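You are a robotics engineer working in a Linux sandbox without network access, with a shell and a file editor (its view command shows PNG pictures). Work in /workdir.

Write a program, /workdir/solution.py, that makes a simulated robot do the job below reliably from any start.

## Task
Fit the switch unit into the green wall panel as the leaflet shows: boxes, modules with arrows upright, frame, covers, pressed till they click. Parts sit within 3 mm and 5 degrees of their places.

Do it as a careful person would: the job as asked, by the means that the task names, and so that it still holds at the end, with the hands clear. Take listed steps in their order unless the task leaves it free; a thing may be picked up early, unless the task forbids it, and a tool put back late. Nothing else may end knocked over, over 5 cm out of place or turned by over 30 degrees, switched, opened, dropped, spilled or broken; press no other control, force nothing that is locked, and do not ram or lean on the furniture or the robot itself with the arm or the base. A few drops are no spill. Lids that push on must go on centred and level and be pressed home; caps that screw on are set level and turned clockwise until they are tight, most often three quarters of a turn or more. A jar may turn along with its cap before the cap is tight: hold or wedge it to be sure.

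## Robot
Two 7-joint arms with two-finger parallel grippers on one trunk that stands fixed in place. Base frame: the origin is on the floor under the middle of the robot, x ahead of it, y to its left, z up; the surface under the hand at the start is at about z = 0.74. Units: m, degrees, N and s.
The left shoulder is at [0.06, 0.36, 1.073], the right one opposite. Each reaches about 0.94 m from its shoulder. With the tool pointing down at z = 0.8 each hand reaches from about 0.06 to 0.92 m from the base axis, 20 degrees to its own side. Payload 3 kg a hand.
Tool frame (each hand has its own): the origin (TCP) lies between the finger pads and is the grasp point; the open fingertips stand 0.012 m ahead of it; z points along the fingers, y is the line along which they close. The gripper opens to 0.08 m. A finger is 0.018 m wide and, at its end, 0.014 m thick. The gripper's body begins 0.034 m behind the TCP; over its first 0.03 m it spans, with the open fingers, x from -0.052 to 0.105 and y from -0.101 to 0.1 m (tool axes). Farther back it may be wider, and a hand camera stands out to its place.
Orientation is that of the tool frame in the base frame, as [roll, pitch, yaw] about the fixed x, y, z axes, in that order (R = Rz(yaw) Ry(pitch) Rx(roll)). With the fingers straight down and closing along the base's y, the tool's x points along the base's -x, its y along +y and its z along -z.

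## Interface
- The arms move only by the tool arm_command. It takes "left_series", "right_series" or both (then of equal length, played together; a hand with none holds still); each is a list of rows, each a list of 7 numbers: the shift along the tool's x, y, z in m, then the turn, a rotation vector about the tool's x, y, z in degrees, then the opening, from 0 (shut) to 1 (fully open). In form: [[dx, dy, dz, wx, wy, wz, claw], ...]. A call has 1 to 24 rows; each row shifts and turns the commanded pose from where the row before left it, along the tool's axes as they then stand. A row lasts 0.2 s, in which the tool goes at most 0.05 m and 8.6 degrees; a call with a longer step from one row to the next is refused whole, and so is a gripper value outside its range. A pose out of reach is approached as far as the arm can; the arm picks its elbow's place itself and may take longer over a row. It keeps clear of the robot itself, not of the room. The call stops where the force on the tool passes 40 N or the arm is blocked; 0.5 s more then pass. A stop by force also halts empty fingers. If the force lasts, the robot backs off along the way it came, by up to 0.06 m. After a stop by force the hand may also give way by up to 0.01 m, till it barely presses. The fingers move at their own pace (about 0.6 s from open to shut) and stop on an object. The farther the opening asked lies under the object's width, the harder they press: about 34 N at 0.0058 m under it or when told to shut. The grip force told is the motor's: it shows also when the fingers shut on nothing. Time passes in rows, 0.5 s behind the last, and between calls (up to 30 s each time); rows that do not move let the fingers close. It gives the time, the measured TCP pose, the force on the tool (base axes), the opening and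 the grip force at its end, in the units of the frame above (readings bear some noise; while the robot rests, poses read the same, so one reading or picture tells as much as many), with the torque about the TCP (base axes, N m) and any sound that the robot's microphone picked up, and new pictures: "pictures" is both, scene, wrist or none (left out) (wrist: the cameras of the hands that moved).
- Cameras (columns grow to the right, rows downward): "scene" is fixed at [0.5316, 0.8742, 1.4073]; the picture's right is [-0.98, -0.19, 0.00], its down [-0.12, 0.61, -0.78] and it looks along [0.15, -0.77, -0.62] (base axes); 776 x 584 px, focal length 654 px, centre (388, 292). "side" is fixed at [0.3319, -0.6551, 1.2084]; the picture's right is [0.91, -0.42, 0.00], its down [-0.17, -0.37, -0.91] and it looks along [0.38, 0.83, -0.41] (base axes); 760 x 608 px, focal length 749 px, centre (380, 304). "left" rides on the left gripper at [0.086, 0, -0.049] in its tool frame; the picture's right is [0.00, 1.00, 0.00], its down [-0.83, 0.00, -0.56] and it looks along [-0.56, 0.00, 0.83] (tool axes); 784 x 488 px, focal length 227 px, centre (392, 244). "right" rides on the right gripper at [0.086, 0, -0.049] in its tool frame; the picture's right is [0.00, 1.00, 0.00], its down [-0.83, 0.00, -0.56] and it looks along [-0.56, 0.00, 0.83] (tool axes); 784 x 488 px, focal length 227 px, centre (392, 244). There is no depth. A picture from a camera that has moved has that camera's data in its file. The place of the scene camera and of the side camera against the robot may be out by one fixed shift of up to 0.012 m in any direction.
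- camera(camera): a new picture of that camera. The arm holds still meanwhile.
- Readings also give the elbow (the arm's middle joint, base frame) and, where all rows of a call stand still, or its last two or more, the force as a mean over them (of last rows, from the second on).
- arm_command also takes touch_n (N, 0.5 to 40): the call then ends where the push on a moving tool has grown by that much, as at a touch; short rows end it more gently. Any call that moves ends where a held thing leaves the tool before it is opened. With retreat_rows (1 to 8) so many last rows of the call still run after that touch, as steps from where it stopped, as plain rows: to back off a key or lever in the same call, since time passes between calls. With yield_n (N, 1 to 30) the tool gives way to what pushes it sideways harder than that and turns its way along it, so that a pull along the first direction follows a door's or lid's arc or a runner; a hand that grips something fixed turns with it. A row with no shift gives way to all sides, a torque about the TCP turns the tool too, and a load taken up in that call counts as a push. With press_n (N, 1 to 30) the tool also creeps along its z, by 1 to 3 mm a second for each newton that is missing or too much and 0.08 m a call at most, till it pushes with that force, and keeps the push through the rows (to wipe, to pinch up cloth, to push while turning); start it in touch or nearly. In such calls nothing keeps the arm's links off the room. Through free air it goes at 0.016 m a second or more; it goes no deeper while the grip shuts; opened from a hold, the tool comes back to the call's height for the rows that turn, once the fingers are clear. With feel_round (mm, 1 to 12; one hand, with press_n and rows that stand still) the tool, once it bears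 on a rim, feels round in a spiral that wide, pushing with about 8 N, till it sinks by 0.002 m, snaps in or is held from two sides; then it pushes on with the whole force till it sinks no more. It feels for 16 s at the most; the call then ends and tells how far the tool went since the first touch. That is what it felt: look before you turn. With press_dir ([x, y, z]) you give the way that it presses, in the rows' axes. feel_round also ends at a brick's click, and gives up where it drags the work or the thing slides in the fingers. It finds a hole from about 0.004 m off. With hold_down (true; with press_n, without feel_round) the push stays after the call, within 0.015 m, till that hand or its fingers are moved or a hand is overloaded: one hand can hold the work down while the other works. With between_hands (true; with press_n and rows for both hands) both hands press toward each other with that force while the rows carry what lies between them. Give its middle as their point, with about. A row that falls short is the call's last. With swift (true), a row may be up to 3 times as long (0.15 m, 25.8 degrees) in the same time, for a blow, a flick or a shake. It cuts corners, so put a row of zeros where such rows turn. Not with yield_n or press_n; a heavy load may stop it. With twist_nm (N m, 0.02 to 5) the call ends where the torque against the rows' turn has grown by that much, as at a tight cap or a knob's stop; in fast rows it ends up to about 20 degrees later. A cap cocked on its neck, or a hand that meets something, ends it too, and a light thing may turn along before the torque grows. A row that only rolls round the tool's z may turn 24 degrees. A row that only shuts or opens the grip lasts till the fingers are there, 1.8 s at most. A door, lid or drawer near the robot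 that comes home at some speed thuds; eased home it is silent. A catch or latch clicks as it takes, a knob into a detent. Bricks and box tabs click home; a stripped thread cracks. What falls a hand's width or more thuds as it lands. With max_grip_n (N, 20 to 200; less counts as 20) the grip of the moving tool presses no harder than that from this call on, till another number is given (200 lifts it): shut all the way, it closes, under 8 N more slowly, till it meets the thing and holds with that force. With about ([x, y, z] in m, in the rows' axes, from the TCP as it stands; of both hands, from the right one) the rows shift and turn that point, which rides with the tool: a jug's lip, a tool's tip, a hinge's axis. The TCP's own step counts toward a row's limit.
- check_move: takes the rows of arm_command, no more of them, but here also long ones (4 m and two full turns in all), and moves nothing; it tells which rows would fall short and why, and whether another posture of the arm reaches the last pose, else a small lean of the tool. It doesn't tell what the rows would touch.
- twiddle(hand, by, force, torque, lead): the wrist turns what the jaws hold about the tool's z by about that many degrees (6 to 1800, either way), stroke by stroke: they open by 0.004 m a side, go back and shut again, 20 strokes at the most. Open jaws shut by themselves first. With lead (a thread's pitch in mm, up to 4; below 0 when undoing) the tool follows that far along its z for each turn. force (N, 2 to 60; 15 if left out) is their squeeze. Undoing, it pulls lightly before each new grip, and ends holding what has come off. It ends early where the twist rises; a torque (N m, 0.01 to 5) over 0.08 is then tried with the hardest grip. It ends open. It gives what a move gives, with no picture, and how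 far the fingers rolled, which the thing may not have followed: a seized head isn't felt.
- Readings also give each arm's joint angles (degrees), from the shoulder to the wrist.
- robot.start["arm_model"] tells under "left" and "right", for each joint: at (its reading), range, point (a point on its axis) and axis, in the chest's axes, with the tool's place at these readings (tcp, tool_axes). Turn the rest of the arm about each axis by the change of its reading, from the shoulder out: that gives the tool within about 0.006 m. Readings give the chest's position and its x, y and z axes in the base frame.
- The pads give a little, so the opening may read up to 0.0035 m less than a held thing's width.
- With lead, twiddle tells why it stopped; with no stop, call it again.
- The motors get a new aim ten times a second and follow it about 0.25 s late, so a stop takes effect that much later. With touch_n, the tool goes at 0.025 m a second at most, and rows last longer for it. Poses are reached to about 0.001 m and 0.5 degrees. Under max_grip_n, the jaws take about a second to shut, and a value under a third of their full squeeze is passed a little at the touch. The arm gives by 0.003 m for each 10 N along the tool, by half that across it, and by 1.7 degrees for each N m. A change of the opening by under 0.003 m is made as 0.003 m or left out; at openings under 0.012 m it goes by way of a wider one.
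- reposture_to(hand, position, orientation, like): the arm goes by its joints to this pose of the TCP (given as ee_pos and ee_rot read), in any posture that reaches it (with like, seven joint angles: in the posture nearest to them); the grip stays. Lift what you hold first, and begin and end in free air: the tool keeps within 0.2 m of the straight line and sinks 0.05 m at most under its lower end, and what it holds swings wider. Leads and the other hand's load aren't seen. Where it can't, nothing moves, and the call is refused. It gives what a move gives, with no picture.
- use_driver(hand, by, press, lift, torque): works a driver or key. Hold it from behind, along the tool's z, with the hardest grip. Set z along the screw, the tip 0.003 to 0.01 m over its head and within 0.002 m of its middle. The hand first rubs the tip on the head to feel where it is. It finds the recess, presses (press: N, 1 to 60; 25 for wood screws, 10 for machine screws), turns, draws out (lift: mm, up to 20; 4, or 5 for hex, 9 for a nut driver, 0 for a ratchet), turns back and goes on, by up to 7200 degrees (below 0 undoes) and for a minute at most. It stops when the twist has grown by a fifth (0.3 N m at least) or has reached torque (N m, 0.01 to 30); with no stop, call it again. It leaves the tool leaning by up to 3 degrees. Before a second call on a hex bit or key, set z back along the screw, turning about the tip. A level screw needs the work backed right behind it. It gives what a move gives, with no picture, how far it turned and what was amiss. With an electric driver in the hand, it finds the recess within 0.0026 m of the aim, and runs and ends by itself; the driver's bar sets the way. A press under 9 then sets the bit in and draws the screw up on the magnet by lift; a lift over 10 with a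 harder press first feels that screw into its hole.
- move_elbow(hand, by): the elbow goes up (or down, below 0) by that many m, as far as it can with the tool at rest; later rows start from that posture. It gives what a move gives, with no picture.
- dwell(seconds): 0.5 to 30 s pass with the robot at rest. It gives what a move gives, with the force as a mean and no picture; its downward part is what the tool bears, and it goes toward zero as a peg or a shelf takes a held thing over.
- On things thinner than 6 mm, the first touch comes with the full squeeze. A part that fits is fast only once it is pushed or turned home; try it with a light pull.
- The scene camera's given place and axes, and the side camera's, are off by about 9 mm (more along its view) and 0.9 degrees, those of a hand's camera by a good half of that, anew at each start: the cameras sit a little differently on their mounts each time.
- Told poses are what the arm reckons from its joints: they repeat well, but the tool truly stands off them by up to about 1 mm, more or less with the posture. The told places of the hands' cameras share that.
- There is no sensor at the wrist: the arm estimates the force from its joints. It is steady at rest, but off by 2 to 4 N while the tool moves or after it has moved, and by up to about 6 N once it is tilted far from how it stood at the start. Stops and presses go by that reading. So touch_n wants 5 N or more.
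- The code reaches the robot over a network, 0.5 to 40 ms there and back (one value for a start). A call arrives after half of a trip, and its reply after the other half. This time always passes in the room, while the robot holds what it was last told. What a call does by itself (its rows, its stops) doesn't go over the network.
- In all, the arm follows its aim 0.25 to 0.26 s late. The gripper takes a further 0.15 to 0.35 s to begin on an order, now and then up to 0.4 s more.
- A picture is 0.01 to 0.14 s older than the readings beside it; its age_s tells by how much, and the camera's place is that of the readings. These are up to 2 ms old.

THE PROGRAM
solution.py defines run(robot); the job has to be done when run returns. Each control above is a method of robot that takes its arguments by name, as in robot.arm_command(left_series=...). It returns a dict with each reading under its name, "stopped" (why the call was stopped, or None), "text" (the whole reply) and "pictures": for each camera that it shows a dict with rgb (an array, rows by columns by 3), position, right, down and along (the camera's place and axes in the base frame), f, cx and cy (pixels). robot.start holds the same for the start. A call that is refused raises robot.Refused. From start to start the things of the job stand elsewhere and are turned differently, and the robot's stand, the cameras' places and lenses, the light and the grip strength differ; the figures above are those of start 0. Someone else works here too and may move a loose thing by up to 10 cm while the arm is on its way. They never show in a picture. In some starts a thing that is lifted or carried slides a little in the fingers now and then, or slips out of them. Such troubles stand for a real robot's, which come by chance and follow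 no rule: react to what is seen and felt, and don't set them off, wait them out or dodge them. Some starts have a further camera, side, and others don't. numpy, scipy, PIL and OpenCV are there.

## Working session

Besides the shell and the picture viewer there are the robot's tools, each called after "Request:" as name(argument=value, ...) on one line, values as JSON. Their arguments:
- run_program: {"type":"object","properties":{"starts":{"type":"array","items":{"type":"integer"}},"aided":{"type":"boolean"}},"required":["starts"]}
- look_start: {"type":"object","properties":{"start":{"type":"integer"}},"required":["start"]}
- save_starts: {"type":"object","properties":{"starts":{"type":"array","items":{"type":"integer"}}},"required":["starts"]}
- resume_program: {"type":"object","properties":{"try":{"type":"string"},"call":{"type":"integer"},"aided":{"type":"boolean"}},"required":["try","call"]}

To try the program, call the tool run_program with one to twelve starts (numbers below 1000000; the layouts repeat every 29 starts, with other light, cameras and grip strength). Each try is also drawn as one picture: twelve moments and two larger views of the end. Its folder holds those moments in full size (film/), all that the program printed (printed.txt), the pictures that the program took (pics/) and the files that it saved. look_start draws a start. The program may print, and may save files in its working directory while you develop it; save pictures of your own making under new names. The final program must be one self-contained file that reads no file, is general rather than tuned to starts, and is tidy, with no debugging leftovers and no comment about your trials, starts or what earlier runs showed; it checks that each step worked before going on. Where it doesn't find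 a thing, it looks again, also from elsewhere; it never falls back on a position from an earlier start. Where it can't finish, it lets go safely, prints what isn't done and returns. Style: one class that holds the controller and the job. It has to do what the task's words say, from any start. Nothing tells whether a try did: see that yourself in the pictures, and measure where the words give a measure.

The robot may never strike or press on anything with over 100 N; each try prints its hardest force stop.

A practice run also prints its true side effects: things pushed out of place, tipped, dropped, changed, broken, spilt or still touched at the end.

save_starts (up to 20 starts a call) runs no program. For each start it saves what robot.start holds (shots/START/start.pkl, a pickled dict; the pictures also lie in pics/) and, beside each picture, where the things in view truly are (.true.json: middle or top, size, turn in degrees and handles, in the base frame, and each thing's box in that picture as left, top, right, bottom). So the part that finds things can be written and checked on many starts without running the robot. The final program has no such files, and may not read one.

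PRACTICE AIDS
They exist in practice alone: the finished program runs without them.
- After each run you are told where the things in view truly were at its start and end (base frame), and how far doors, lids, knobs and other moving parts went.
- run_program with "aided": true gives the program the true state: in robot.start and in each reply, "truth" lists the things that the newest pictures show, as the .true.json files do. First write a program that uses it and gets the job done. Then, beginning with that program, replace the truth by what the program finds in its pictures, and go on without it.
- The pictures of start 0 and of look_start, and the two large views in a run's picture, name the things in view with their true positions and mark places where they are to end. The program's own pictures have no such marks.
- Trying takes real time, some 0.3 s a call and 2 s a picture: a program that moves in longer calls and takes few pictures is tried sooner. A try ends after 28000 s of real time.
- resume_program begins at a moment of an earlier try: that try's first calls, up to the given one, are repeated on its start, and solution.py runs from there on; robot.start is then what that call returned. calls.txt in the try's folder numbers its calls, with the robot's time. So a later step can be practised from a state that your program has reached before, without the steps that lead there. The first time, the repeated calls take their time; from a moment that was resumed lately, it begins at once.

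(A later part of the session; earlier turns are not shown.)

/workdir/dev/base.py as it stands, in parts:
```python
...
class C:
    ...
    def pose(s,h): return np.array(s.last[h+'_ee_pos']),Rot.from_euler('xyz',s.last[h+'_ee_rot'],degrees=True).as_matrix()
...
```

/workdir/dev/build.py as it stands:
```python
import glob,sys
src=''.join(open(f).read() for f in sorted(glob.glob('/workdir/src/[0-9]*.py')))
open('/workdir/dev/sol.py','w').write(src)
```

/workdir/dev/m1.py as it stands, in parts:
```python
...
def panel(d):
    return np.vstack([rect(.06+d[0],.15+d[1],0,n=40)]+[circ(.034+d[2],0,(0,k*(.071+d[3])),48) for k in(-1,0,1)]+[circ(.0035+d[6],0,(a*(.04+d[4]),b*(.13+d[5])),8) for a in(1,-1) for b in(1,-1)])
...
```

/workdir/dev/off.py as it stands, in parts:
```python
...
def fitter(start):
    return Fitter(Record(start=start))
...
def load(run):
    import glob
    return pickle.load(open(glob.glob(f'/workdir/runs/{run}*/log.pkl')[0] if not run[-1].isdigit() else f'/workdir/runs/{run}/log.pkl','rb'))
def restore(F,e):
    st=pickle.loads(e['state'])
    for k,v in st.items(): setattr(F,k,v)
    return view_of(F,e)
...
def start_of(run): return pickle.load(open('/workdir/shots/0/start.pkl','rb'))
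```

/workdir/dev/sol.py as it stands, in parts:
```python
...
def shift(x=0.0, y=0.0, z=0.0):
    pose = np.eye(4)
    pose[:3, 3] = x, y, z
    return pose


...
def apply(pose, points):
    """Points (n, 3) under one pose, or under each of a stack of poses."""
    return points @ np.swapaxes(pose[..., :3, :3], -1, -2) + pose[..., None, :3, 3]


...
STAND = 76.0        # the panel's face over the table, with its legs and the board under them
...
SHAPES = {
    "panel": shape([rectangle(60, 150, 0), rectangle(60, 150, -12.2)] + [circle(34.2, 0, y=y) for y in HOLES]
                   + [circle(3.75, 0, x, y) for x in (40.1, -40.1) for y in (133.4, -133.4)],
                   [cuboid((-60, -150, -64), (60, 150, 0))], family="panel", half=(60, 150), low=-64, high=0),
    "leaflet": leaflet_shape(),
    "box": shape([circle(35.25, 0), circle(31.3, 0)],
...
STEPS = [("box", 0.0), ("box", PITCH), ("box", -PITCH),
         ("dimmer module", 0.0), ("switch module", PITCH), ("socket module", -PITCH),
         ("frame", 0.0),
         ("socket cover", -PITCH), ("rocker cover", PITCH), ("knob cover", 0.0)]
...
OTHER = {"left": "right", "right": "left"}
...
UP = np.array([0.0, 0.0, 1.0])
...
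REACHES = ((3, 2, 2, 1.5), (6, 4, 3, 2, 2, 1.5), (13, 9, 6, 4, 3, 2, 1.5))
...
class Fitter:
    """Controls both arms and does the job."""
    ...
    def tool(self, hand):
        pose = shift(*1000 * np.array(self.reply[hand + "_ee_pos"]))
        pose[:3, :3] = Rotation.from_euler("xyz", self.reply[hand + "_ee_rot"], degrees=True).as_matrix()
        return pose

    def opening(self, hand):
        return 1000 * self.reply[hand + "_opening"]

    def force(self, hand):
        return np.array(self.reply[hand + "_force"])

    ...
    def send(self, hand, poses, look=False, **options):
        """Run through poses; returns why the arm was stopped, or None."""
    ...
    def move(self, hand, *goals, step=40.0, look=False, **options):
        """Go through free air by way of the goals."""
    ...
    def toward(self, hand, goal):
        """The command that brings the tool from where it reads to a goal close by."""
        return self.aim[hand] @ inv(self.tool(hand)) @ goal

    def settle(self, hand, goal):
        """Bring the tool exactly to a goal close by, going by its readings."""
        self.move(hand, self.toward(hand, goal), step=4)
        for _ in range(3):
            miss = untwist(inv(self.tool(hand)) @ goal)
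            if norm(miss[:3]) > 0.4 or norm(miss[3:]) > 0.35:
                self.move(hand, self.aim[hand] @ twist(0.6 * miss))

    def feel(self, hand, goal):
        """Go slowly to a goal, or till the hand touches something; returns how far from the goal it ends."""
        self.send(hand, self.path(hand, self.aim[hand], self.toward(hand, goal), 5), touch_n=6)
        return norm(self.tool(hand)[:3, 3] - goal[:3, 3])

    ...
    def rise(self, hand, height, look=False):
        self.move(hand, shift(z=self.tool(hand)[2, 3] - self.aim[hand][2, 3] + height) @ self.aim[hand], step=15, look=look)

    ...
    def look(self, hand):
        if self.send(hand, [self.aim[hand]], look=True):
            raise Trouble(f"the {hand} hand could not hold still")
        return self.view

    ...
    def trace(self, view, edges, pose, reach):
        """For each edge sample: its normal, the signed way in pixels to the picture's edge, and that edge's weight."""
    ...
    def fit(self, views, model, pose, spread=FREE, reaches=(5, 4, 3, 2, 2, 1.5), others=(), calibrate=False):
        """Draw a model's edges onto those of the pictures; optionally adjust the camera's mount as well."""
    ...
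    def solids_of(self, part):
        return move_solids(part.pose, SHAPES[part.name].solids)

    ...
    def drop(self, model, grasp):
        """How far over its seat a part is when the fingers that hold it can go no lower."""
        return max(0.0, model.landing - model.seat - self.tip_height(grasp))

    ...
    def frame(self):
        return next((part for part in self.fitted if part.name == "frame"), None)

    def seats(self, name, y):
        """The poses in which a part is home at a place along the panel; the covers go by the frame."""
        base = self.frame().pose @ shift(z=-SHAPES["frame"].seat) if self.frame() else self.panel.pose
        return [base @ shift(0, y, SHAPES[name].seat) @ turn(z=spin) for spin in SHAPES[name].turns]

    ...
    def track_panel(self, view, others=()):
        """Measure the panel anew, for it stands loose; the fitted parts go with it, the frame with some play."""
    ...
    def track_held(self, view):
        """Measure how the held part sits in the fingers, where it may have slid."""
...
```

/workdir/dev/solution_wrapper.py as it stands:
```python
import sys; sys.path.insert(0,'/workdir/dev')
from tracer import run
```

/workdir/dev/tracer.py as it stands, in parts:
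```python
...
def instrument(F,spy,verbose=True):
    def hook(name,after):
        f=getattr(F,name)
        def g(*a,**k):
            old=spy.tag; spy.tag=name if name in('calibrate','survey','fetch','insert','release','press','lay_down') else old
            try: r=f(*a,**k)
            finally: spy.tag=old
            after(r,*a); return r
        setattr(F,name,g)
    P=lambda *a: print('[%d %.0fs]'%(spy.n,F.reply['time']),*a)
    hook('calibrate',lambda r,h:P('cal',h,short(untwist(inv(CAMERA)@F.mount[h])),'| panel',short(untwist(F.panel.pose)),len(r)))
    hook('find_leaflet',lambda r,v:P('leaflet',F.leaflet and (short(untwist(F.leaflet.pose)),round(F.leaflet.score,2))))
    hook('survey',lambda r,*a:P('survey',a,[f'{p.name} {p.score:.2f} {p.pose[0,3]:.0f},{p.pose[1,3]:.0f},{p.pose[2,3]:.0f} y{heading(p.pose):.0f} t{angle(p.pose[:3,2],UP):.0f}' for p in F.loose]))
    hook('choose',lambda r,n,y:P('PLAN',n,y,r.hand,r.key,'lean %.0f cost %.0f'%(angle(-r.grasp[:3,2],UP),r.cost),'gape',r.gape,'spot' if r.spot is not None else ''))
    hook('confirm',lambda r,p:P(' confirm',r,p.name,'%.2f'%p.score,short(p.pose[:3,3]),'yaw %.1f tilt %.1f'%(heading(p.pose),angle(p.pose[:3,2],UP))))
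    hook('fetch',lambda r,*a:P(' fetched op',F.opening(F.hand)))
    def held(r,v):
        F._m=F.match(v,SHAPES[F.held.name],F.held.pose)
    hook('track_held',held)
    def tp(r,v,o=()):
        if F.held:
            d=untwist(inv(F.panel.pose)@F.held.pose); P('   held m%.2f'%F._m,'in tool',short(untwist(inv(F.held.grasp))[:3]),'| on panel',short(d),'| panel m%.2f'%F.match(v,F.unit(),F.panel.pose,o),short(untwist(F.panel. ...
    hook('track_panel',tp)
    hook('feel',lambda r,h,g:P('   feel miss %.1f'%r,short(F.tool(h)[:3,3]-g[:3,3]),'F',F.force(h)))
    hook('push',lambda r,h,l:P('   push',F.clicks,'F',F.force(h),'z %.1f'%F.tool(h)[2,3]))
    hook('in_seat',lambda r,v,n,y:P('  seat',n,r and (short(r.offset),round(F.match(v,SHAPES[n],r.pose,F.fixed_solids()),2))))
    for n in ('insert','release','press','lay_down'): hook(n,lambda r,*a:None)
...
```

Request:
run_program(starts=[1005])

```text
start 1005: the program ran to its end; ended at 478 s after 300 calls; force stops 0; side effects: none; picture: runs/016_start1005/film.png
truly, at the start (base frame, m): grey triple frame middle [0.7, 0.1, 0.764], turned -90.0 degrees; orange cavity box middle [0.525, 0.317, 0.775], turned -90.0 degrees; orange cavity box middle [0.525, 0.42, 0.775], turned -90.0 degrees; orange cavity box middle [0.63, 0.317, 0.775], turned -90.0 degrees; black switch module middle [0.486, -0.209, 0.772], turned -167.0 degrees; rocker cover middle [0.753, 0.358, 0.76], turned -140.0 degrees; blue dimmer module middle [0.689, -0.104, 0.772], turned 142.0 degrees; knob cover middle [0.724, -0.237, 0.764], turned 11.0 degrees; red socket module middle [0.525, -0.117, 0.772], turned -90.0 degrees; socket cover middle [0.715, 0.27, 0.761], turned -90.0 degrees; green wall panel middle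 [0.55, 0.1, 0.784], turned -90.0 degrees; switch kit board middle [0.61, 0.1, 0.75], turned -90.0 degrees
truly, at the end (base frame, m): grey triple frame middle [0.55, 0.099, 0.824], turned -90.0 degrees; orange cavity box middle [0.55, 0.099, 0.794], turned -115.0 degrees; orange cavity box middle [0.55, 0.17, 0.794], turned -118.0 degrees; orange cavity box middle [0.55, 0.028, 0.794], turned -116.0 degrees; black switch module middle [0.55, 0.17, 0.811], turned -90.0 degrees; rocker cover middle [0.55, 0.17, 0.83], turned -90.0 degrees; blue dimmer module middle [0.55, 0.099, 0.811], turned -90.0 degrees; knob cover middle [0.55, 0.099, 0.834], turned -1.0 degrees; red socket module middle [0.55, 0.028, 0.811], turned -90.0 degrees; socket cover middle [0.55, 0.028, 0.831], turned -90.0 degrees
```

```bash
cd /workdir; cp dev/solution_wrapper.py solution.py; for r in 015_start6 015_start3 015_start28; do echo == $r; awk '/PLAN knob/{p=1} p' runs/$r/trace.txt | grep -v "changed by as" | sed 's/  */ /g; s/\.\([0-9]\)[0-9]/.\1/g' | cut -c1-170 | sed -n '5,18p'; done; echo; awk '/PLAN socket cover/{p=1} /PLAN rocker/{p=0} p' runs/015_start27/trace.txt | grep -v "changed by as" | sed 's/  */ /g; s/\.\([0-9]\)[0-9]/.\1/g' | cut -c1-170 | head -20
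```

```text
== 015_start6
[267 540s] held m0.8 in tool 0.1 0.2 4.6 | on panel 0.5 -2.2 42.9 -0.7 2.0 89.8 | panel m0.8 650.3 152.8 817.6 -0.0 -0.0 0.1
[268 541s] held m0.8 in tool 0.2 0.2 4.7 | on panel -0.3 -0.9 33.0 -0.4 0.0 89.7 | panel m0.8 650.2 152.8 817.6 -0.0 -0.0 0.2
[273 545s] feel miss 1.0 0.0 0.4 -0.8 F [-1.2 -0.7 1.3]
[274 546s] held m0.8 in tool 0.5 0.1 4.5 | on panel -0.1 -0.4 26.4 -0.0 -0.0 90.1 | panel m0.8 650.4 152.9 817.9 -0.0 -0.0 0.2
[279 551s] feel miss 3.2 0.8 0.0 3.0 F [-0.3 -0.1 1.6]
[280 552s] held m0.8 in tool 0.4 0.2 4.5 | on panel -0.8 -0.9 44.3 0.5 0.6 90.4 | panel m0.8 650.2 152.8 818.1 0.0 -0.0 0.2
[281 554s] held m0.8 in tool 0.4 0.2 4.5 | on panel 0.2 -0.7 32.6 -0.3 0.0 90.1 | panel m0.8 650.4 152.7 817.6 -0.0 -0.0 0.2
[284 556s] feel miss 0.4 -0.2 -0.1 -0.1 F [1.7 1.1 1.8]
[285 557s] held m0.8 in tool 0.4 0.0 4.5 | on panel 0.0 -0.9 26.4 0.2 -0.0 90.2 | panel m0.8 650.3 152.8 817.9 -0.0 -0.0 0.1
[287 559s] feel miss 3.2 0.2 0.4 3.1 F [0.7 1.4 2.9]
[288 560s] held m0.8 in tool 0.4 0.1 4.5 | on panel -0.5 -0.9 45.1 0.6 0.1 90.6 | panel m0.8 650.1 152.7 817.7 -0.0 -0.0 0.2
[289 562s] held m0.8 in tool 0.3 0.1 4.6 | on panel 0.4 -0.8 32.1 -0.1 -0.1 90.6 | panel m0.8 650.1 152.8 817.7 -0.0 -0.1 0.2
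[294 566s] feel miss 0.3 -0.2 0.1 0.0 F [-1.1 0.9 1.2]
[295 567s] held m0.8 in tool 0.6 0.1 4.4 | on panel -0.2 -0.8 27.1 -0.1 0.3 90.8 | panel m0.8 650.3 152.8 817.7 -0.0 0.0 0.1
== 015_start3
[252 460s] held m0.8 in tool -0.2 0.0 3.7 | on panel -0.4 0.9 44.5 -0.9 -0.6 0.1 | panel m0.8 651.9 -0.1 816.0 -0.0 0.2 -0.0
[253 462s] held m0.8 in tool -0.0 -0.0 3.7 | on panel 0.1 0.5 32.2 -0.2 -0.1 -0.4 | panel m0.8 652.0 0.1 816.1 -0.0 0.2 0.0
[258 466s] feel miss 0.9 0.0 -0.2 -0.8 F [0.5 0.2 0.7]
[259 467s] held m0.8 in tool -0.1 0.0 3.7 | on panel -0.1 0.5 26.6 0.5 0.5 0.2 | panel m0.8 651.9 -0.0 815.9 -0.0 0.1 0.1
[264 472s] feel miss 2.9 0.2 -0.1 2.8 F [ 1.5 -1.6 0.4]
[265 474s] held m0.8 in tool -0.1 -0.1 3.7 | on panel -0.4 1.3 42.8 -0.1 -0.3 -0.6 | panel m0.8 652.0 -0.0 816.1 -0.0 0.2 0.0
[266 475s] held m0.8 in tool -0.0 -0.0 3.7 | on panel 0.3 0.6 32.6 0.0 -0.1 -0.2 | panel m0.8 651.8 -0.0 815.9 -0.1 0.2 0.0
[271 479s] feel miss 1.1 -0.6 0.7 0.3 F [0.8 1.2 1. ]
[272 480s] held m0.8 in tool -0.0 0.0 3.6 | on panel -1.1 0.7 27.1 0.0 0.1 0.5 | panel m0.8 652.0 0.0 815.8 -0.0 0.2 0.1
[277 484s] feel miss 0.5 -0.2 -0.3 0.2 F [ 0.4 -0.2 2.1]
[279 487s] seat knob cover ('-0.0 0.1 1.8 0.0 -0.1 -0.4', 0.7)
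[282 491s] feel miss 13.5 -0.0 0.6 13.4 F [-1.5 0.9 1.3]
 call 286 t 493.9 | ['heard: snap']
[286 494s] push 1 F [-6.2 -4.1 19.6] z 857.9
== 015_start28
[260 515s] held m0.8 in tool 0.7 0.0 4.4 | on panel -0.2 -1.0 44.2 -0.7 0.3 90.3 | panel m0.8 599.9 0.3 816.9 -0.0 0.0 -0.4
[261 517s] held m0.8 in tool 0.9 -0.0 4.2 | on panel -0.1 -0.1 32.7 -0.0 0.5 89.8 | panel m0.8 599.9 0.3 816.7 -0.0 0.0 -0.4
[266 521s] feel miss 1.3 -0.5 0.6 -1.0 F [-0.6 1.1 1.1]
[267 522s] held m0.8 in tool 0.9 -0.1 4.3 | on panel -0.3 0.6 26.3 -0.1 0.1 89.8 | panel m0.8 599.7 0.2 816.7 0.0 0.1 -0.4
[272 526s] feel miss 3.2 -0.2 0.2 3.1 F [-0.5 -0.9 0.3]
[273 528s] held m0.8 in tool 0.7 -0.0 4.4 | on panel -0.1 0.1 44.2 0.3 0.5 90.0 | panel m0.8 600.0 0.0 816.9 0.0 -0.0 -0.4
[274 529s] held m0.8 in tool 0.8 -0.2 4.3 | on panel 0.1 -0.0 32.8 0.2 0.1 89.9 | panel m0.8 600.0 0.3 817.0 0.0 0.0 -0.5
[279 533s] feel miss 0.5 -0.3 0.1 -0.2 F [ 0.4 0.5 -0.1]
[280 534s] held m0.8 in tool 0.7 -0.0 4.4 | on panel -0.8 0.1 27.0 0.5 0.0 90.7 | panel m0.8 600.0 0.3 816.6 0.0 0.0 -0.4
[284 537s] feel miss 0.7 -0.3 -0.4 0.3 F [0.4 0. 0.7]
[286 540s] seat knob cover ('0.1 -0.1 1.4 0.4 0.0 -0.8', 0.7)
[289 544s] feel miss 12.9 0.0 -0.1 12.8 F [-0.1 -1.4 2.9]
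 call 293 t 546.9 | ['heard: snap']
[293 547s] push 1 F [-7.2 -4. 21.2] z 858.1

[185 364s] PLAN socket cover -71.0 left (180, 0) lean 25 cost 68 gape 70 
[187 371s] confirm True socket cover 0.8 857.8 237.5 762.7 yaw 133.7 tilt 16.0
[189 374s] feel miss 0.9 -0.1 0.3 -0.8 F [-0.3 -0.3 0.4]
[191 376s] fetched op 54.5
[192 380s] held m0.6 in tool 5.1 1.3 7.2 | on panel -2.2 -68.5 42.8 3.9 8.2 179.5 | panel m0.7 651.5 50.2 816.4 0.1 0.0 -0.0
[193 382s] held m0.6 in tool 5.6 0.7 6.8 | on panel -0.7 -72.6 32.1 0.4 0.1 179.8 | panel m0.7 651.3 50.5 816.3 0.0 -0.0 0.1
[197 385s] feel miss 0.6 0.4 0.2 0.3 F [-0.1 0.1 0.4]
[198 386s] held m0.6 in tool 5.7 0.8 6.8 | on panel -0.2 -70.8 27.3 0.0 0.2 179.5 | panel m0.8 651.5 50.6 816.3 0.0 0.0 -0.0
[203 391s] feel miss 5.7 -0.1 0.3 5.6 F [-0.2 -1.5 0.6]
[204 392s] held m0.6 in tool 13.8 1.5 1.0 | on panel -10.2 -71.2 45.2 2.1 0.0 -179.8 | panel m0.7 651.3 50.6 816.5 0.0 0.1 0.0
[205 395s] held m0.6 in tool 1.7 2.6 0.0 | on panel 9.2 -70.2 39.1 -11.7 0.0 -178.4 | panel m0.6 651.3 50.8 816.5 0.0 0.1 -0.0
[206 397s] held m0.6 in tool 13.1 1.7 6.1 | on panel -5.8 -71.6 23.8 -12.8 0.1 -178.3 | panel m0.7 651.6 50.6 816.4 0.0 -0.0 0.0
[207 400s] held m0.6 in tool 17.9 0.1 1.4 | on panel -7.8 -72.6 30.7 0.6 -0.4 -179.8 | panel m0.7 651.5 50.4 816.3 0.1 0.0 0.0
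[209 402s] feel miss 0.7 0.0 0.3 0.6 F [-0.2 -0.2 3.1]
Trying again: the panel is not where it was.
[213 410s] feel miss 1.4 0.4 -0.9 0.8 F [-0.6 -1.1 -0.1]
[217 419s] seat socket cover None
[217 419s] PLAN socket cover -71.0 left (90, 0) lean 0 cost 2 gape 70 
[220 427s] confirm False socket cover 0.0 461.5 50.4 752.3 yaw 90.1 tilt 0.1
[220 427s] PLAN socket cover -71.0 left (180, 0) lean 0 cost 2 gape 70 
```

```bash
cd /workdir; cat > dev/exp1.py <<'EOF'
import pickle, numpy as np
from sol import *
np.set_printoptions(precision=1,suppress=True,linewidth=200)
def resume(robot,run,call):
    L=pickle.load(open(f'/workdir/runs/{run}/log.pkl','rb')); e=[e for e in L if e['call']==call][0]
    st=dict(robot.start); 
    F=Fitter(robot)
    for k,v in pickle.loads(e['state']).items(): setattr(F,k,v)
    F.hand=e['hand']; F.parked[OTHER[F.hand]]=True; F.table=F.panel.pose[2,3]-STAND
    F.claw[F.hand]=0 if F.held else F.opening(F.hand)
    return F
def run(robot,src='015_start6',call=267,y=0.0,number=1):
    F=resume(robot,src,call); hand=F.hand; part=F.held; model=SHAPES[part.name]; F.look(hand)
    out=open('exp.txt','w',buffering=1); rng=np.random.default_rng(1)
    def base(): 
        s=F.seats(part.name,y)[number]; m=F.panel.pose@shift(0,y,model.seat)
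        s[:3,3]=(s[:3,3]+m[:3,3])/2; return s
    for trial in range(30):
        method=('plain','dither','round')[trial%3]; r=(0,0,0,.7,.7,.7,1.3,1.3,1.3,2)[trial//3]
        if trial%3==0: a=rng.uniform(0,6.28)
        off=shift(r*np.cos(a),r*np.sin(a))
        F.track_held(F.view); F.track_panel(F.view,F.solids_of(part))
        F.move(hand,F.toward(hand,base()@shift(z=10)@part.grasp),step=4,look=True)
        F.track_held(F.view); F.track_panel(F.view,F.solids_of(part))
        F.settle(hand,off@base()@shift(z=9)@part.grasp); t0=F.reply['time']
        goal=off@base()@shift(z=F.drop(model,part.grasp)+.7)@part.grasp; note=''
        if method=='dither':
            g=F.toward(hand,goal); h=F.aim[hand][2,3]-g[2,3]
            poses=[shift(0.9*np.cos(t*.9),0.9*np.sin(t*.9),h-1.5-(h-1.5)*t/20)@g for t in range(21)]+[g]
            F.send(hand,poses,touch_n=7); miss=F.tool(hand)[2,3]-goal[2,3]
        else:
            miss=F.feel(hand,goal)
            if method=='round' and miss>2.5:
                note='first %.1f '%miss; d=(F.tool(hand)[:3,:3].T@-UP).tolist()
                F.send(hand,[F.aim[hand]]*2,press_n=8,feel_round=3,press_dir=d); F.aim[hand]=F.tool(hand)
                miss=F.tool(hand)[2,3]-goal[2,3]; note+=repr(F.reply['text'][:200])+str(F.reply['stopped'])
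        print(method,r,'miss %.1f'%miss,(F.tool(hand)-goal)[:2,3],'F',F.force(hand),'t %.1f'%(F.reply['time']-t0),'grasp',inv(part.grasp)[:3,3],'panel',F.panel.pose[:2,3],'frame',(inv(F.panel.pose)@F.frame().pose)[:2,3],F.clicks,note,file=out)
        F.rise(hand,12,look=True)
EOF
printf "import sys; sys.path.insert(0,'/workdir/dev')\nfrom exp1 import run\n" > solution.py
```

```text
(no output)
```

Request:
resume_program(try="015_start6", call=267, aided=true)

```text
start 6: the program ran to its end; ended at 818 s after 193 calls; force stops 0; side effects: dimmer cover is still touched; picture: runs/017_start6/film.png
truly, at the start (base frame, m): grey triple frame middle [0.8, 0.15, 0.764], turned -90.0 degrees; orange cavity box middle [0.834, 0.417, 0.775], turned 93.0 degrees; orange cavity box middle [0.621, 0.4, 0.775], turned 29.0 degrees; orange cavity box middle [0.73, 0.367, 0.775], turned -90.0 degrees; black switch module middle [0.527, -0.121, 0.76], turned 50.0 degrees; rocker cover middle [0.73, 0.465, 0.761], turned -90.0 degrees; blue dimmer module middle [0.767, -0.01, 0.772], turned 180.0 degrees; knob cover middle [0.637, -0.183, 0.764], turned -147.0 degrees; red socket module middle [0.532, 0.216, 0.76], turned 72.0 degrees; socket cover middle [0.863, 0.312, 0.758], turned 170.0 degrees; green wall panel middle [0.65, 0.15, 0.784], turned -90.0 degrees
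truly, at the end (base frame, m): grey triple frame middle [0.651, 0.149, 0.824], turned -90.0 degrees; orange cavity box middle [0.65, 0.22, 0.794], turned 91.0 degrees; orange cavity box middle [0.65, 0.078, 0.794], turned 2.0 degrees; orange cavity box middle [0.65, 0.149, 0.794], turned -116.0 degrees; black switch module middle [0.651, 0.22, 0.81], turned -90.0 degrees; rocker cover middle [0.651, 0.22, 0.831], turned -90.0 degrees; blue dimmer module middle [0.65, 0.149, 0.81], turned -91.0 degrees; knob cover middle [0.651, 0.15, 0.848], turned -91.0 degrees; red socket module middle [0.65, 0.078, 0.812], turned -91.0 degrees; socket cover middle [0.65, 0.078, 0.832], turned -91.0 degrees; green wall panel middle [0.65, 0.149, 0.784], turned -90.0 degrees; switch kit board middle [0.71, 0.15, 0.75], turned -90.0 degrees; switch unit leaflet middle [1.042, 0.144, 0.873], turned -94.0 degrees
```

```bash
cd /workdir; cut -c1-360 runs/017_start6/exp.txt
```

```text
plain 0 miss 4.5 [0.9 0.3] F [-2.   0.5 -0.1] t 1.2 grasp [ 0.5 -0.   4.5] panel [650.4 152.8] frame [-0.2 -0.6] 0 
dither 0 miss 0.0 [ 0.5 -0.4] F [ 0.8 -2.1  4.5] t 5.0 grasp [0.5 0.1 4.5] panel [650.3 152.9] frame [-0.2 -0.6] 0 
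round 0 miss -0.7 [-0.5 -1.2] F [ 0.9 -0.4  2.5] t 7.0 grasp [0.6 0.3 4.5] panel [650.5 152.9] frame [-0.2 -0.7] 0 first 2.8 'time: 565.3\nleft_ee_pos: [0.3899, 0.43, 1.1006]\nleft_ee_rot: [-179.9, -0.2, -179.8]\nleft_force: [-0.1, -0.3, -1.1]\nleft_mean force: [-0.2, -0.57, -1.08]\nleft_moment: [-0.01, -0.12, -0.04]\nleft_opening'stopped in row 2 (right han
plain 0 miss 3.4 [-0. -0.] F [-1.4  1.   1.9] t 1.2 grasp [0.6 0.1 4.4] panel [650.4 152.7] frame [-0.6 -0.8] 0 
dither 0 miss 0.5 [-0.8 -0.3] F [0.7 0.  4.1] t 4.9 grasp [0.6 0.1 4.4] panel [650.2 152.7] frame [-0.6 -0.8] 0 
round 0 miss -1.0 [ 0.4 -0.8] F [ 0.9 -0.7  4.6] t 10.3 grasp [0.6 0.1 4.4] panel [650.  152.9] frame [-0.7 -0.7] 0 first 4.3 'time: 594.7\nleft_ee_pos: [0.3897, 0.43, 1.1007]\nleft_ee_rot: [-179.9, -0.2, -179.8]\nleft_force: [0.0, -0.3, -0.3]\nleft_mean force: [0.7, -0.89, -0.24]\nleft_moment: [-0.18, 0.02, 0.02]\nleft_opening: 0.'stopped in row 2 (right ha
plain 0 miss 4.6 [-0.  0.] F [-0.6  0.1  2. ] t 1.0 grasp [0.7 0.1 4.3] panel [649.4 152.3] frame [-0.4 -0.8] 0 
dither 0 miss 3.0 [ 0.1 -0.5] F [-1.5 -1.5  4.7] t 5.0 grasp [0.6 0.1 4.3] panel [649.5 152.7] frame [-0.4 -0.8] 0 
round 0 miss -0.8 [0.6 0.1] F [ 1.  -1.2  3.2] t 10.1 grasp [0.6 0.1 4.3] panel [649.4 152.4] frame [ 0.1 -0.8] 0 first 3.8 'time: 626.6\nleft_ee_pos: [0.3898, 0.4299, 1.1007]\nleft_ee_rot: [-179.9, -0.2, -179.8]\nleft_force: [0.2, 0.6, 0.0]\nleft_mean force: [-0.77, 0.55, 0.02]\nleft_moment: [-0.16, -0.17, 0.02]\nleft_opening: 0'stopped in row 2 (right hand
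plain 0.7 miss 2.9 [-0.3 -0.3] F [-2.1  0.7  3.7] t 0.9 grasp [0.7 0.1 4.3] panel [649.8 152.9] frame [ 0.3 -0.8] 0 
dither 0.7 miss 3.5 [0.4 0.5] F [-1.7 -0.4  3.1] t 2.6 grasp [0.7 0.1 4.3] panel [649.7 152.5] frame [ 0.4 -0.8] 0 
round 0.7 miss 3.4 [0. 0.] F [-0.7 -0.6  3.3] t 2.8 grasp [0.7 0.1 4.3] panel [649.9 152.7] frame [ 0.4 -0.9] -1 first 3.6 'time: 648.5\nleft_ee_pos: [0.3897, 0.4299, 1.1006]\nleft_ee_rot: [-179.9, -0.2, -179.8]\nleft_force: [0.1, -0.1, 0.9]\nleft_mean force: [0.22, -0.06, 0.83]\nleft_moment: [-0.2, -0.16, -0.01]\nleft_opening: 'stopped in row 2 (right hand)
plain 0.7 miss 4.5 [-0.4  0.2] F [-1.6 -0.4  5.7] t 0.9 grasp [0.7 0.  4.3] panel [650.3 152. ] frame [ 0.6 -0.8] -1 
dither 0.7 miss 3.3 [-0.2 -0.2] F [-0.9 -3.1  6.7] t 3.8 grasp [0.7 0.1 4.3] panel [650.3 152.2] frame [ 0.6 -0.9] -1 
round 0.7 miss -0.7 [ 0.1 -1.2] F [-0.6 -2.2  2.2] t 9.7 grasp [0.7 0.1 4.3] panel [650.2 152. ] frame [ 0.6 -0.9] -1 first 3.3 'time: 678.2\nleft_ee_pos: [0.3897, 0.43, 1.1006]\nleft_ee_rot: [-179.9, -0.2, -179.8]\nleft_force: [0.3, 0.0, 0.8]\nleft_mean force: [0.45, -0.04, 0.88]\nleft_moment: [-0.06, -0.09, -0.08]\nleft_opening: 0.'stopped in row 2 (right 
plain 0.7 miss 0.8 [ 0.1 -0.7] F [-1.4 -0.8  2.6] t 1.0 grasp [0.7 0.1 4.2] panel [649.9 152.3] frame [ 0.5 -0.9] -1 
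dither 0.7 miss 4.4 [-0.8 -1.2] F [-0.5  0.2  1.6] t 3.8 grasp [0.7 0.1 4.3] panel [650.2 152.2] frame [ 0.5 -0.8] -1 
round 0.7 miss -0.5 [ 0.1 -1.3] F [ 1.5 -0.1  2.2] t 9.8 grasp [0.7 0.1 4.2] panel [650.  152.2] frame [ 0.4 -0.8] -3 first 5.1 'time: 707.7\nleft_ee_pos: [0.3897, 0.4301, 1.1006]\nleft_ee_rot: [-179.9, -0.2, -179.8]\nleft_force: [0.5, -0.3, -0.1]\nleft_mean force: [0.55, -0.18, 0.94]\nleft_moment: [-0.01, -0.09, 0.01]\nleft_opening:'stopped in row 2 (right 
plain 1.3 miss 0.6 [-0.1 -0.1] F [0.3 0.5 3.8] t 1.3 grasp [0.7 0.1 4.2] panel [649.8 152.1] frame [ 0.4 -0.6] -1 
dither 1.3 miss 0.6 [-0.3 -0.8] F [-3.5 -1.3  2.5] t 4.9 grasp [0.6 0.2 4.2] panel [649.8 152.1] frame [ 0.4 -0.5] -1 
round 1.3 miss 0.8 [-0.3 -0.4] F [-0.4  0.6  2.8] t 0.9 grasp [0.6 0.1 4.2] panel [649.6 152. ] frame [ 0.4 -0.5] -1 
plain 1.3 miss 3.1 [ 0.5 -0.6] F [-0.2  0.7  1.3] t 1.1 grasp [0.7 0.1 4.2] panel [649.9 151.9] frame [ 0.5 -0.6] -1 
dither 1.3 miss 3.7 [-0.2 -1. ] F [-0.3  1.   6.2] t 5.0 grasp [0.7 0.1 4.2] panel [649.7 151.6] frame [ 0.4 -0.6] -1 
round 1.3 miss -0.6 [ 0.8 -0.7] F [-3.  -0.3  2.5] t 11.2 grasp [0.6 0.1 4.3] panel [650.1 151.5] frame [ 0.4 -0.7] -2 first 4.7 'time: 760.9\nleft_ee_pos: [0.3897, 0.43, 1.1006]\nleft_ee_rot: [-179.9, -0.2, -179.8]\nleft_force: [0.8, 0.1, 0.5]\nleft_mean force: [1.21, -0.07, 0.1]\nleft_moment: [-0.18, 0.09, -0.03]\nleft_opening: 0.0\n'stopped in row 2 (righ
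plain 1.3 miss 3.8 [0.3 0.4] F [-0.2 -0.7  1.3] t 1.1 grasp [0.6 0.1 4.2] panel [649.2 151.5] frame [ 0.2 -0.7] -2 
dither 1.3 miss 0.6 [-0.   0.3] F [0.6 0.8 0.8] t 5.0 grasp [0.6 0.1 4.2] panel [649.2 151.6] frame [0.2 0. ] -2 
round 1.3 miss 0.7 [ 0.4 -0.4] F [ 1.1 -0.9  3.8] t 0.9 grasp [0.6 0.1 4.2] panel [649.  151.5] frame [-0.4  0.1] -2 
plain 2 miss 3.8 [0.5 0.4] F [-0.2  0.8  2.1] t 1.1 grasp [0.7 0.1 4.2] panel [648.9 151.4] frame [-0.4  0.1] -2 
dither 2 miss 3.7 [ 0.4 -0.4] F [-1.2 -0.4  6.1] t 5.0 grasp [0.6 0.1 4.2] panel [649.3 151.4] frame [-0.4  0.1] -2 
round 2 miss -0.7 [-1.1 -0.9] F [-1.2 -2.6  1.5] t 11.3 grasp [0.6 0.1 4.2] panel [649.1 151.3] frame [-0.4  0.1] -2 first 4.1 'time: 817.3\nleft_ee_pos: [0.3897, 0.4301, 1.1006]\nleft_ee_rot: [-179.9, -0.2, -179.8]\nleft_force: [-0.3, -0.9, 0.5]\nleft_mean force: [0.38, -0.03, 0.34]\nleft_moment: [-0.11, -0.02, -0.08]\nleft_opening'stopped in row 2 (right h
```

```bash
cd /workdir/dev; cat > t23.py <<'EOF'
from off import *
import sys,re
for run in sys.argv[1:]:
  L=load(run); F=fitter(start_of(run)); tr=open(f'/workdir/runs/{run}/trace.txt').read()
  feels=[(int(a),float(b),np.array(c.split(),float)) for a,b,c in re.findall(r'\[(\d+) \d+s\] +feel miss (\S+) (\S+ \S+ \S+)',tr)]
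  for i,e in enumerate(L):
    if e['tag']!='insert': continue
    v=restore(F,e); F.table=F.panel.pose[2,3]-STAND; F.hand=e['hand']
    if 'cover' not in F.held.name: continue
    F.track_held(v); F.track_panel(v,F.solids_of(F.held)); name,y=STEPS[len(F.fitted)]
    rel=inv(F.seats(name,y)[0])@F.held.pose
    if rel[2,3]>12: continue
    fr=F.frame(); others=F.solids_of(F.held)+[s for p in F.fitted if p is not fr for s in F.solids_of(p)]
    free=F.fit([v],SHAPES['frame'],fr.pose,(2,2,2,.5,.5,.5),REACHES[0],others)
    d=apply(inv(fr.pose)@free,np.array([[0,y,0]]))[0]-(0,y,0)
    nxt=[f for f in feels if f[0]>e['call']][0]; cam=-v.tool[:3,0]
    print(run[4:],e['call'],name[:4],e['hand'][0],'look dir',cam[:2].round(1),'frame on panel',(inv(F.panel.pose)@fr.pose)[:2,3].round(1),'free-z change',d.round(1),'miss',nxt[1],nxt[2][:2].round(1),'' if nxt[1]<2.8 else 'X')
EOF
python3 t23.py 015_start{16,3,6,27,28,17}
```

```text
start16 205 sock l look dir [1. 0.] frame on panel [ 0.2 -1.5] free-z change [ 0.4 -0.3 -0.6] miss 0.5 [-0.2  0.3] 
start16 236 rock l look dir [-0. -1.] frame on panel [ 0.3 -0.9] free-z change [ 0.  -0.1 -0.1] miss 0.2 [0.1 0.2] 
start16 266 knob r look dir [-0.  1.] frame on panel [ 0.5 -1.1] free-z change [ 0.  0. -0.] miss 0.9 [0.1 0.6] 
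start3 201 sock l look dir [ 0.  -0.9] frame on panel [-0.4  0.3] free-z change [-0.   0.  -0.1] miss 0.9 [-0.3 -0.3] 
start3 230 rock l look dir [-1. -0.] frame on panel [0.  0.6] free-z change [-0.2 -0.1 -0.2] miss 1.0 [-0.  -0.2] 
start3 259 knob r look dir [-0.  1.] frame on panel [-0.2  0.7] free-z change [ 0.   0.1 -0.1] miss 2.9 [ 0.3 -0.2] X
start3 272 knob r look dir [-0.  1.] frame on panel [-0.1  0.6] free-z change [-0.   0.1 -0.1] miss 0.5 [-0.2 -0.3] 
start6 216 sock l look dir [ 0.  -0.9] frame on panel [-0.1 -0.7] free-z change [ 0.  -0.  -0.2] miss 2.6 [-0.5 -0.3] 
start6 244 rock l look dir [1. 0.] frame on panel [-0.3 -0.1] free-z change [-0. -0.  0.] miss 0.4 [ 0.4 -0.2] 
start6 274 knob r look dir [-0.  1.] frame on panel [-0.2 -0.7] free-z change [-0.2 -0.   0.2] miss 3.2 [0.8 0. ] X
start6 285 knob r look dir [-0.  1.] frame on panel [ 0.1 -0.7] free-z change [ 0.  0. -0.] miss 3.2 [0.3 0.4] X
start6 295 knob r look dir [-0.  1.] frame on panel [ 0.1 -0.4] free-z change [ 0.   0.2 -0.1] miss 0.6 [ 0.1 -0.4] 
start27 198 sock l look dir [ 0.9 -0. ] frame on panel [-0.8 -0.3] free-z change [ 0.3 -0.2 -0.2] miss 5.7 [-0.1  0.4] X
start27 206 sock l look dir [ 0.8 -0. ] frame on panel [-0.8 -0.4] free-z change [ 0.3 -0.2 -0.1] miss 0.7 [0.1 0.3] 
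start27 208 sock l look dir [ 0.7 -0.1] frame on panel [-0.9  0.3] free-z change [ 0.1  0.2 -0.1] miss 0.7 [0.1 0.3] Traceback (most recent call last):
  File "/workdir/dev/t23.py", line 10, in <module>
    F.track_held(v); F.track_panel(v,F.solids_of(F.held)); name,y=STEPS[len(F.fitted)]
                     ~~~~~~~~~~~~~^^^^^^^^^^^^^^^^^^^^^^^
  File "/workdir/dev/sol.py", line 987, in track_panel
    raise Trouble("the panel is not where it was")
sol.Trouble: the panel is not where it was
```

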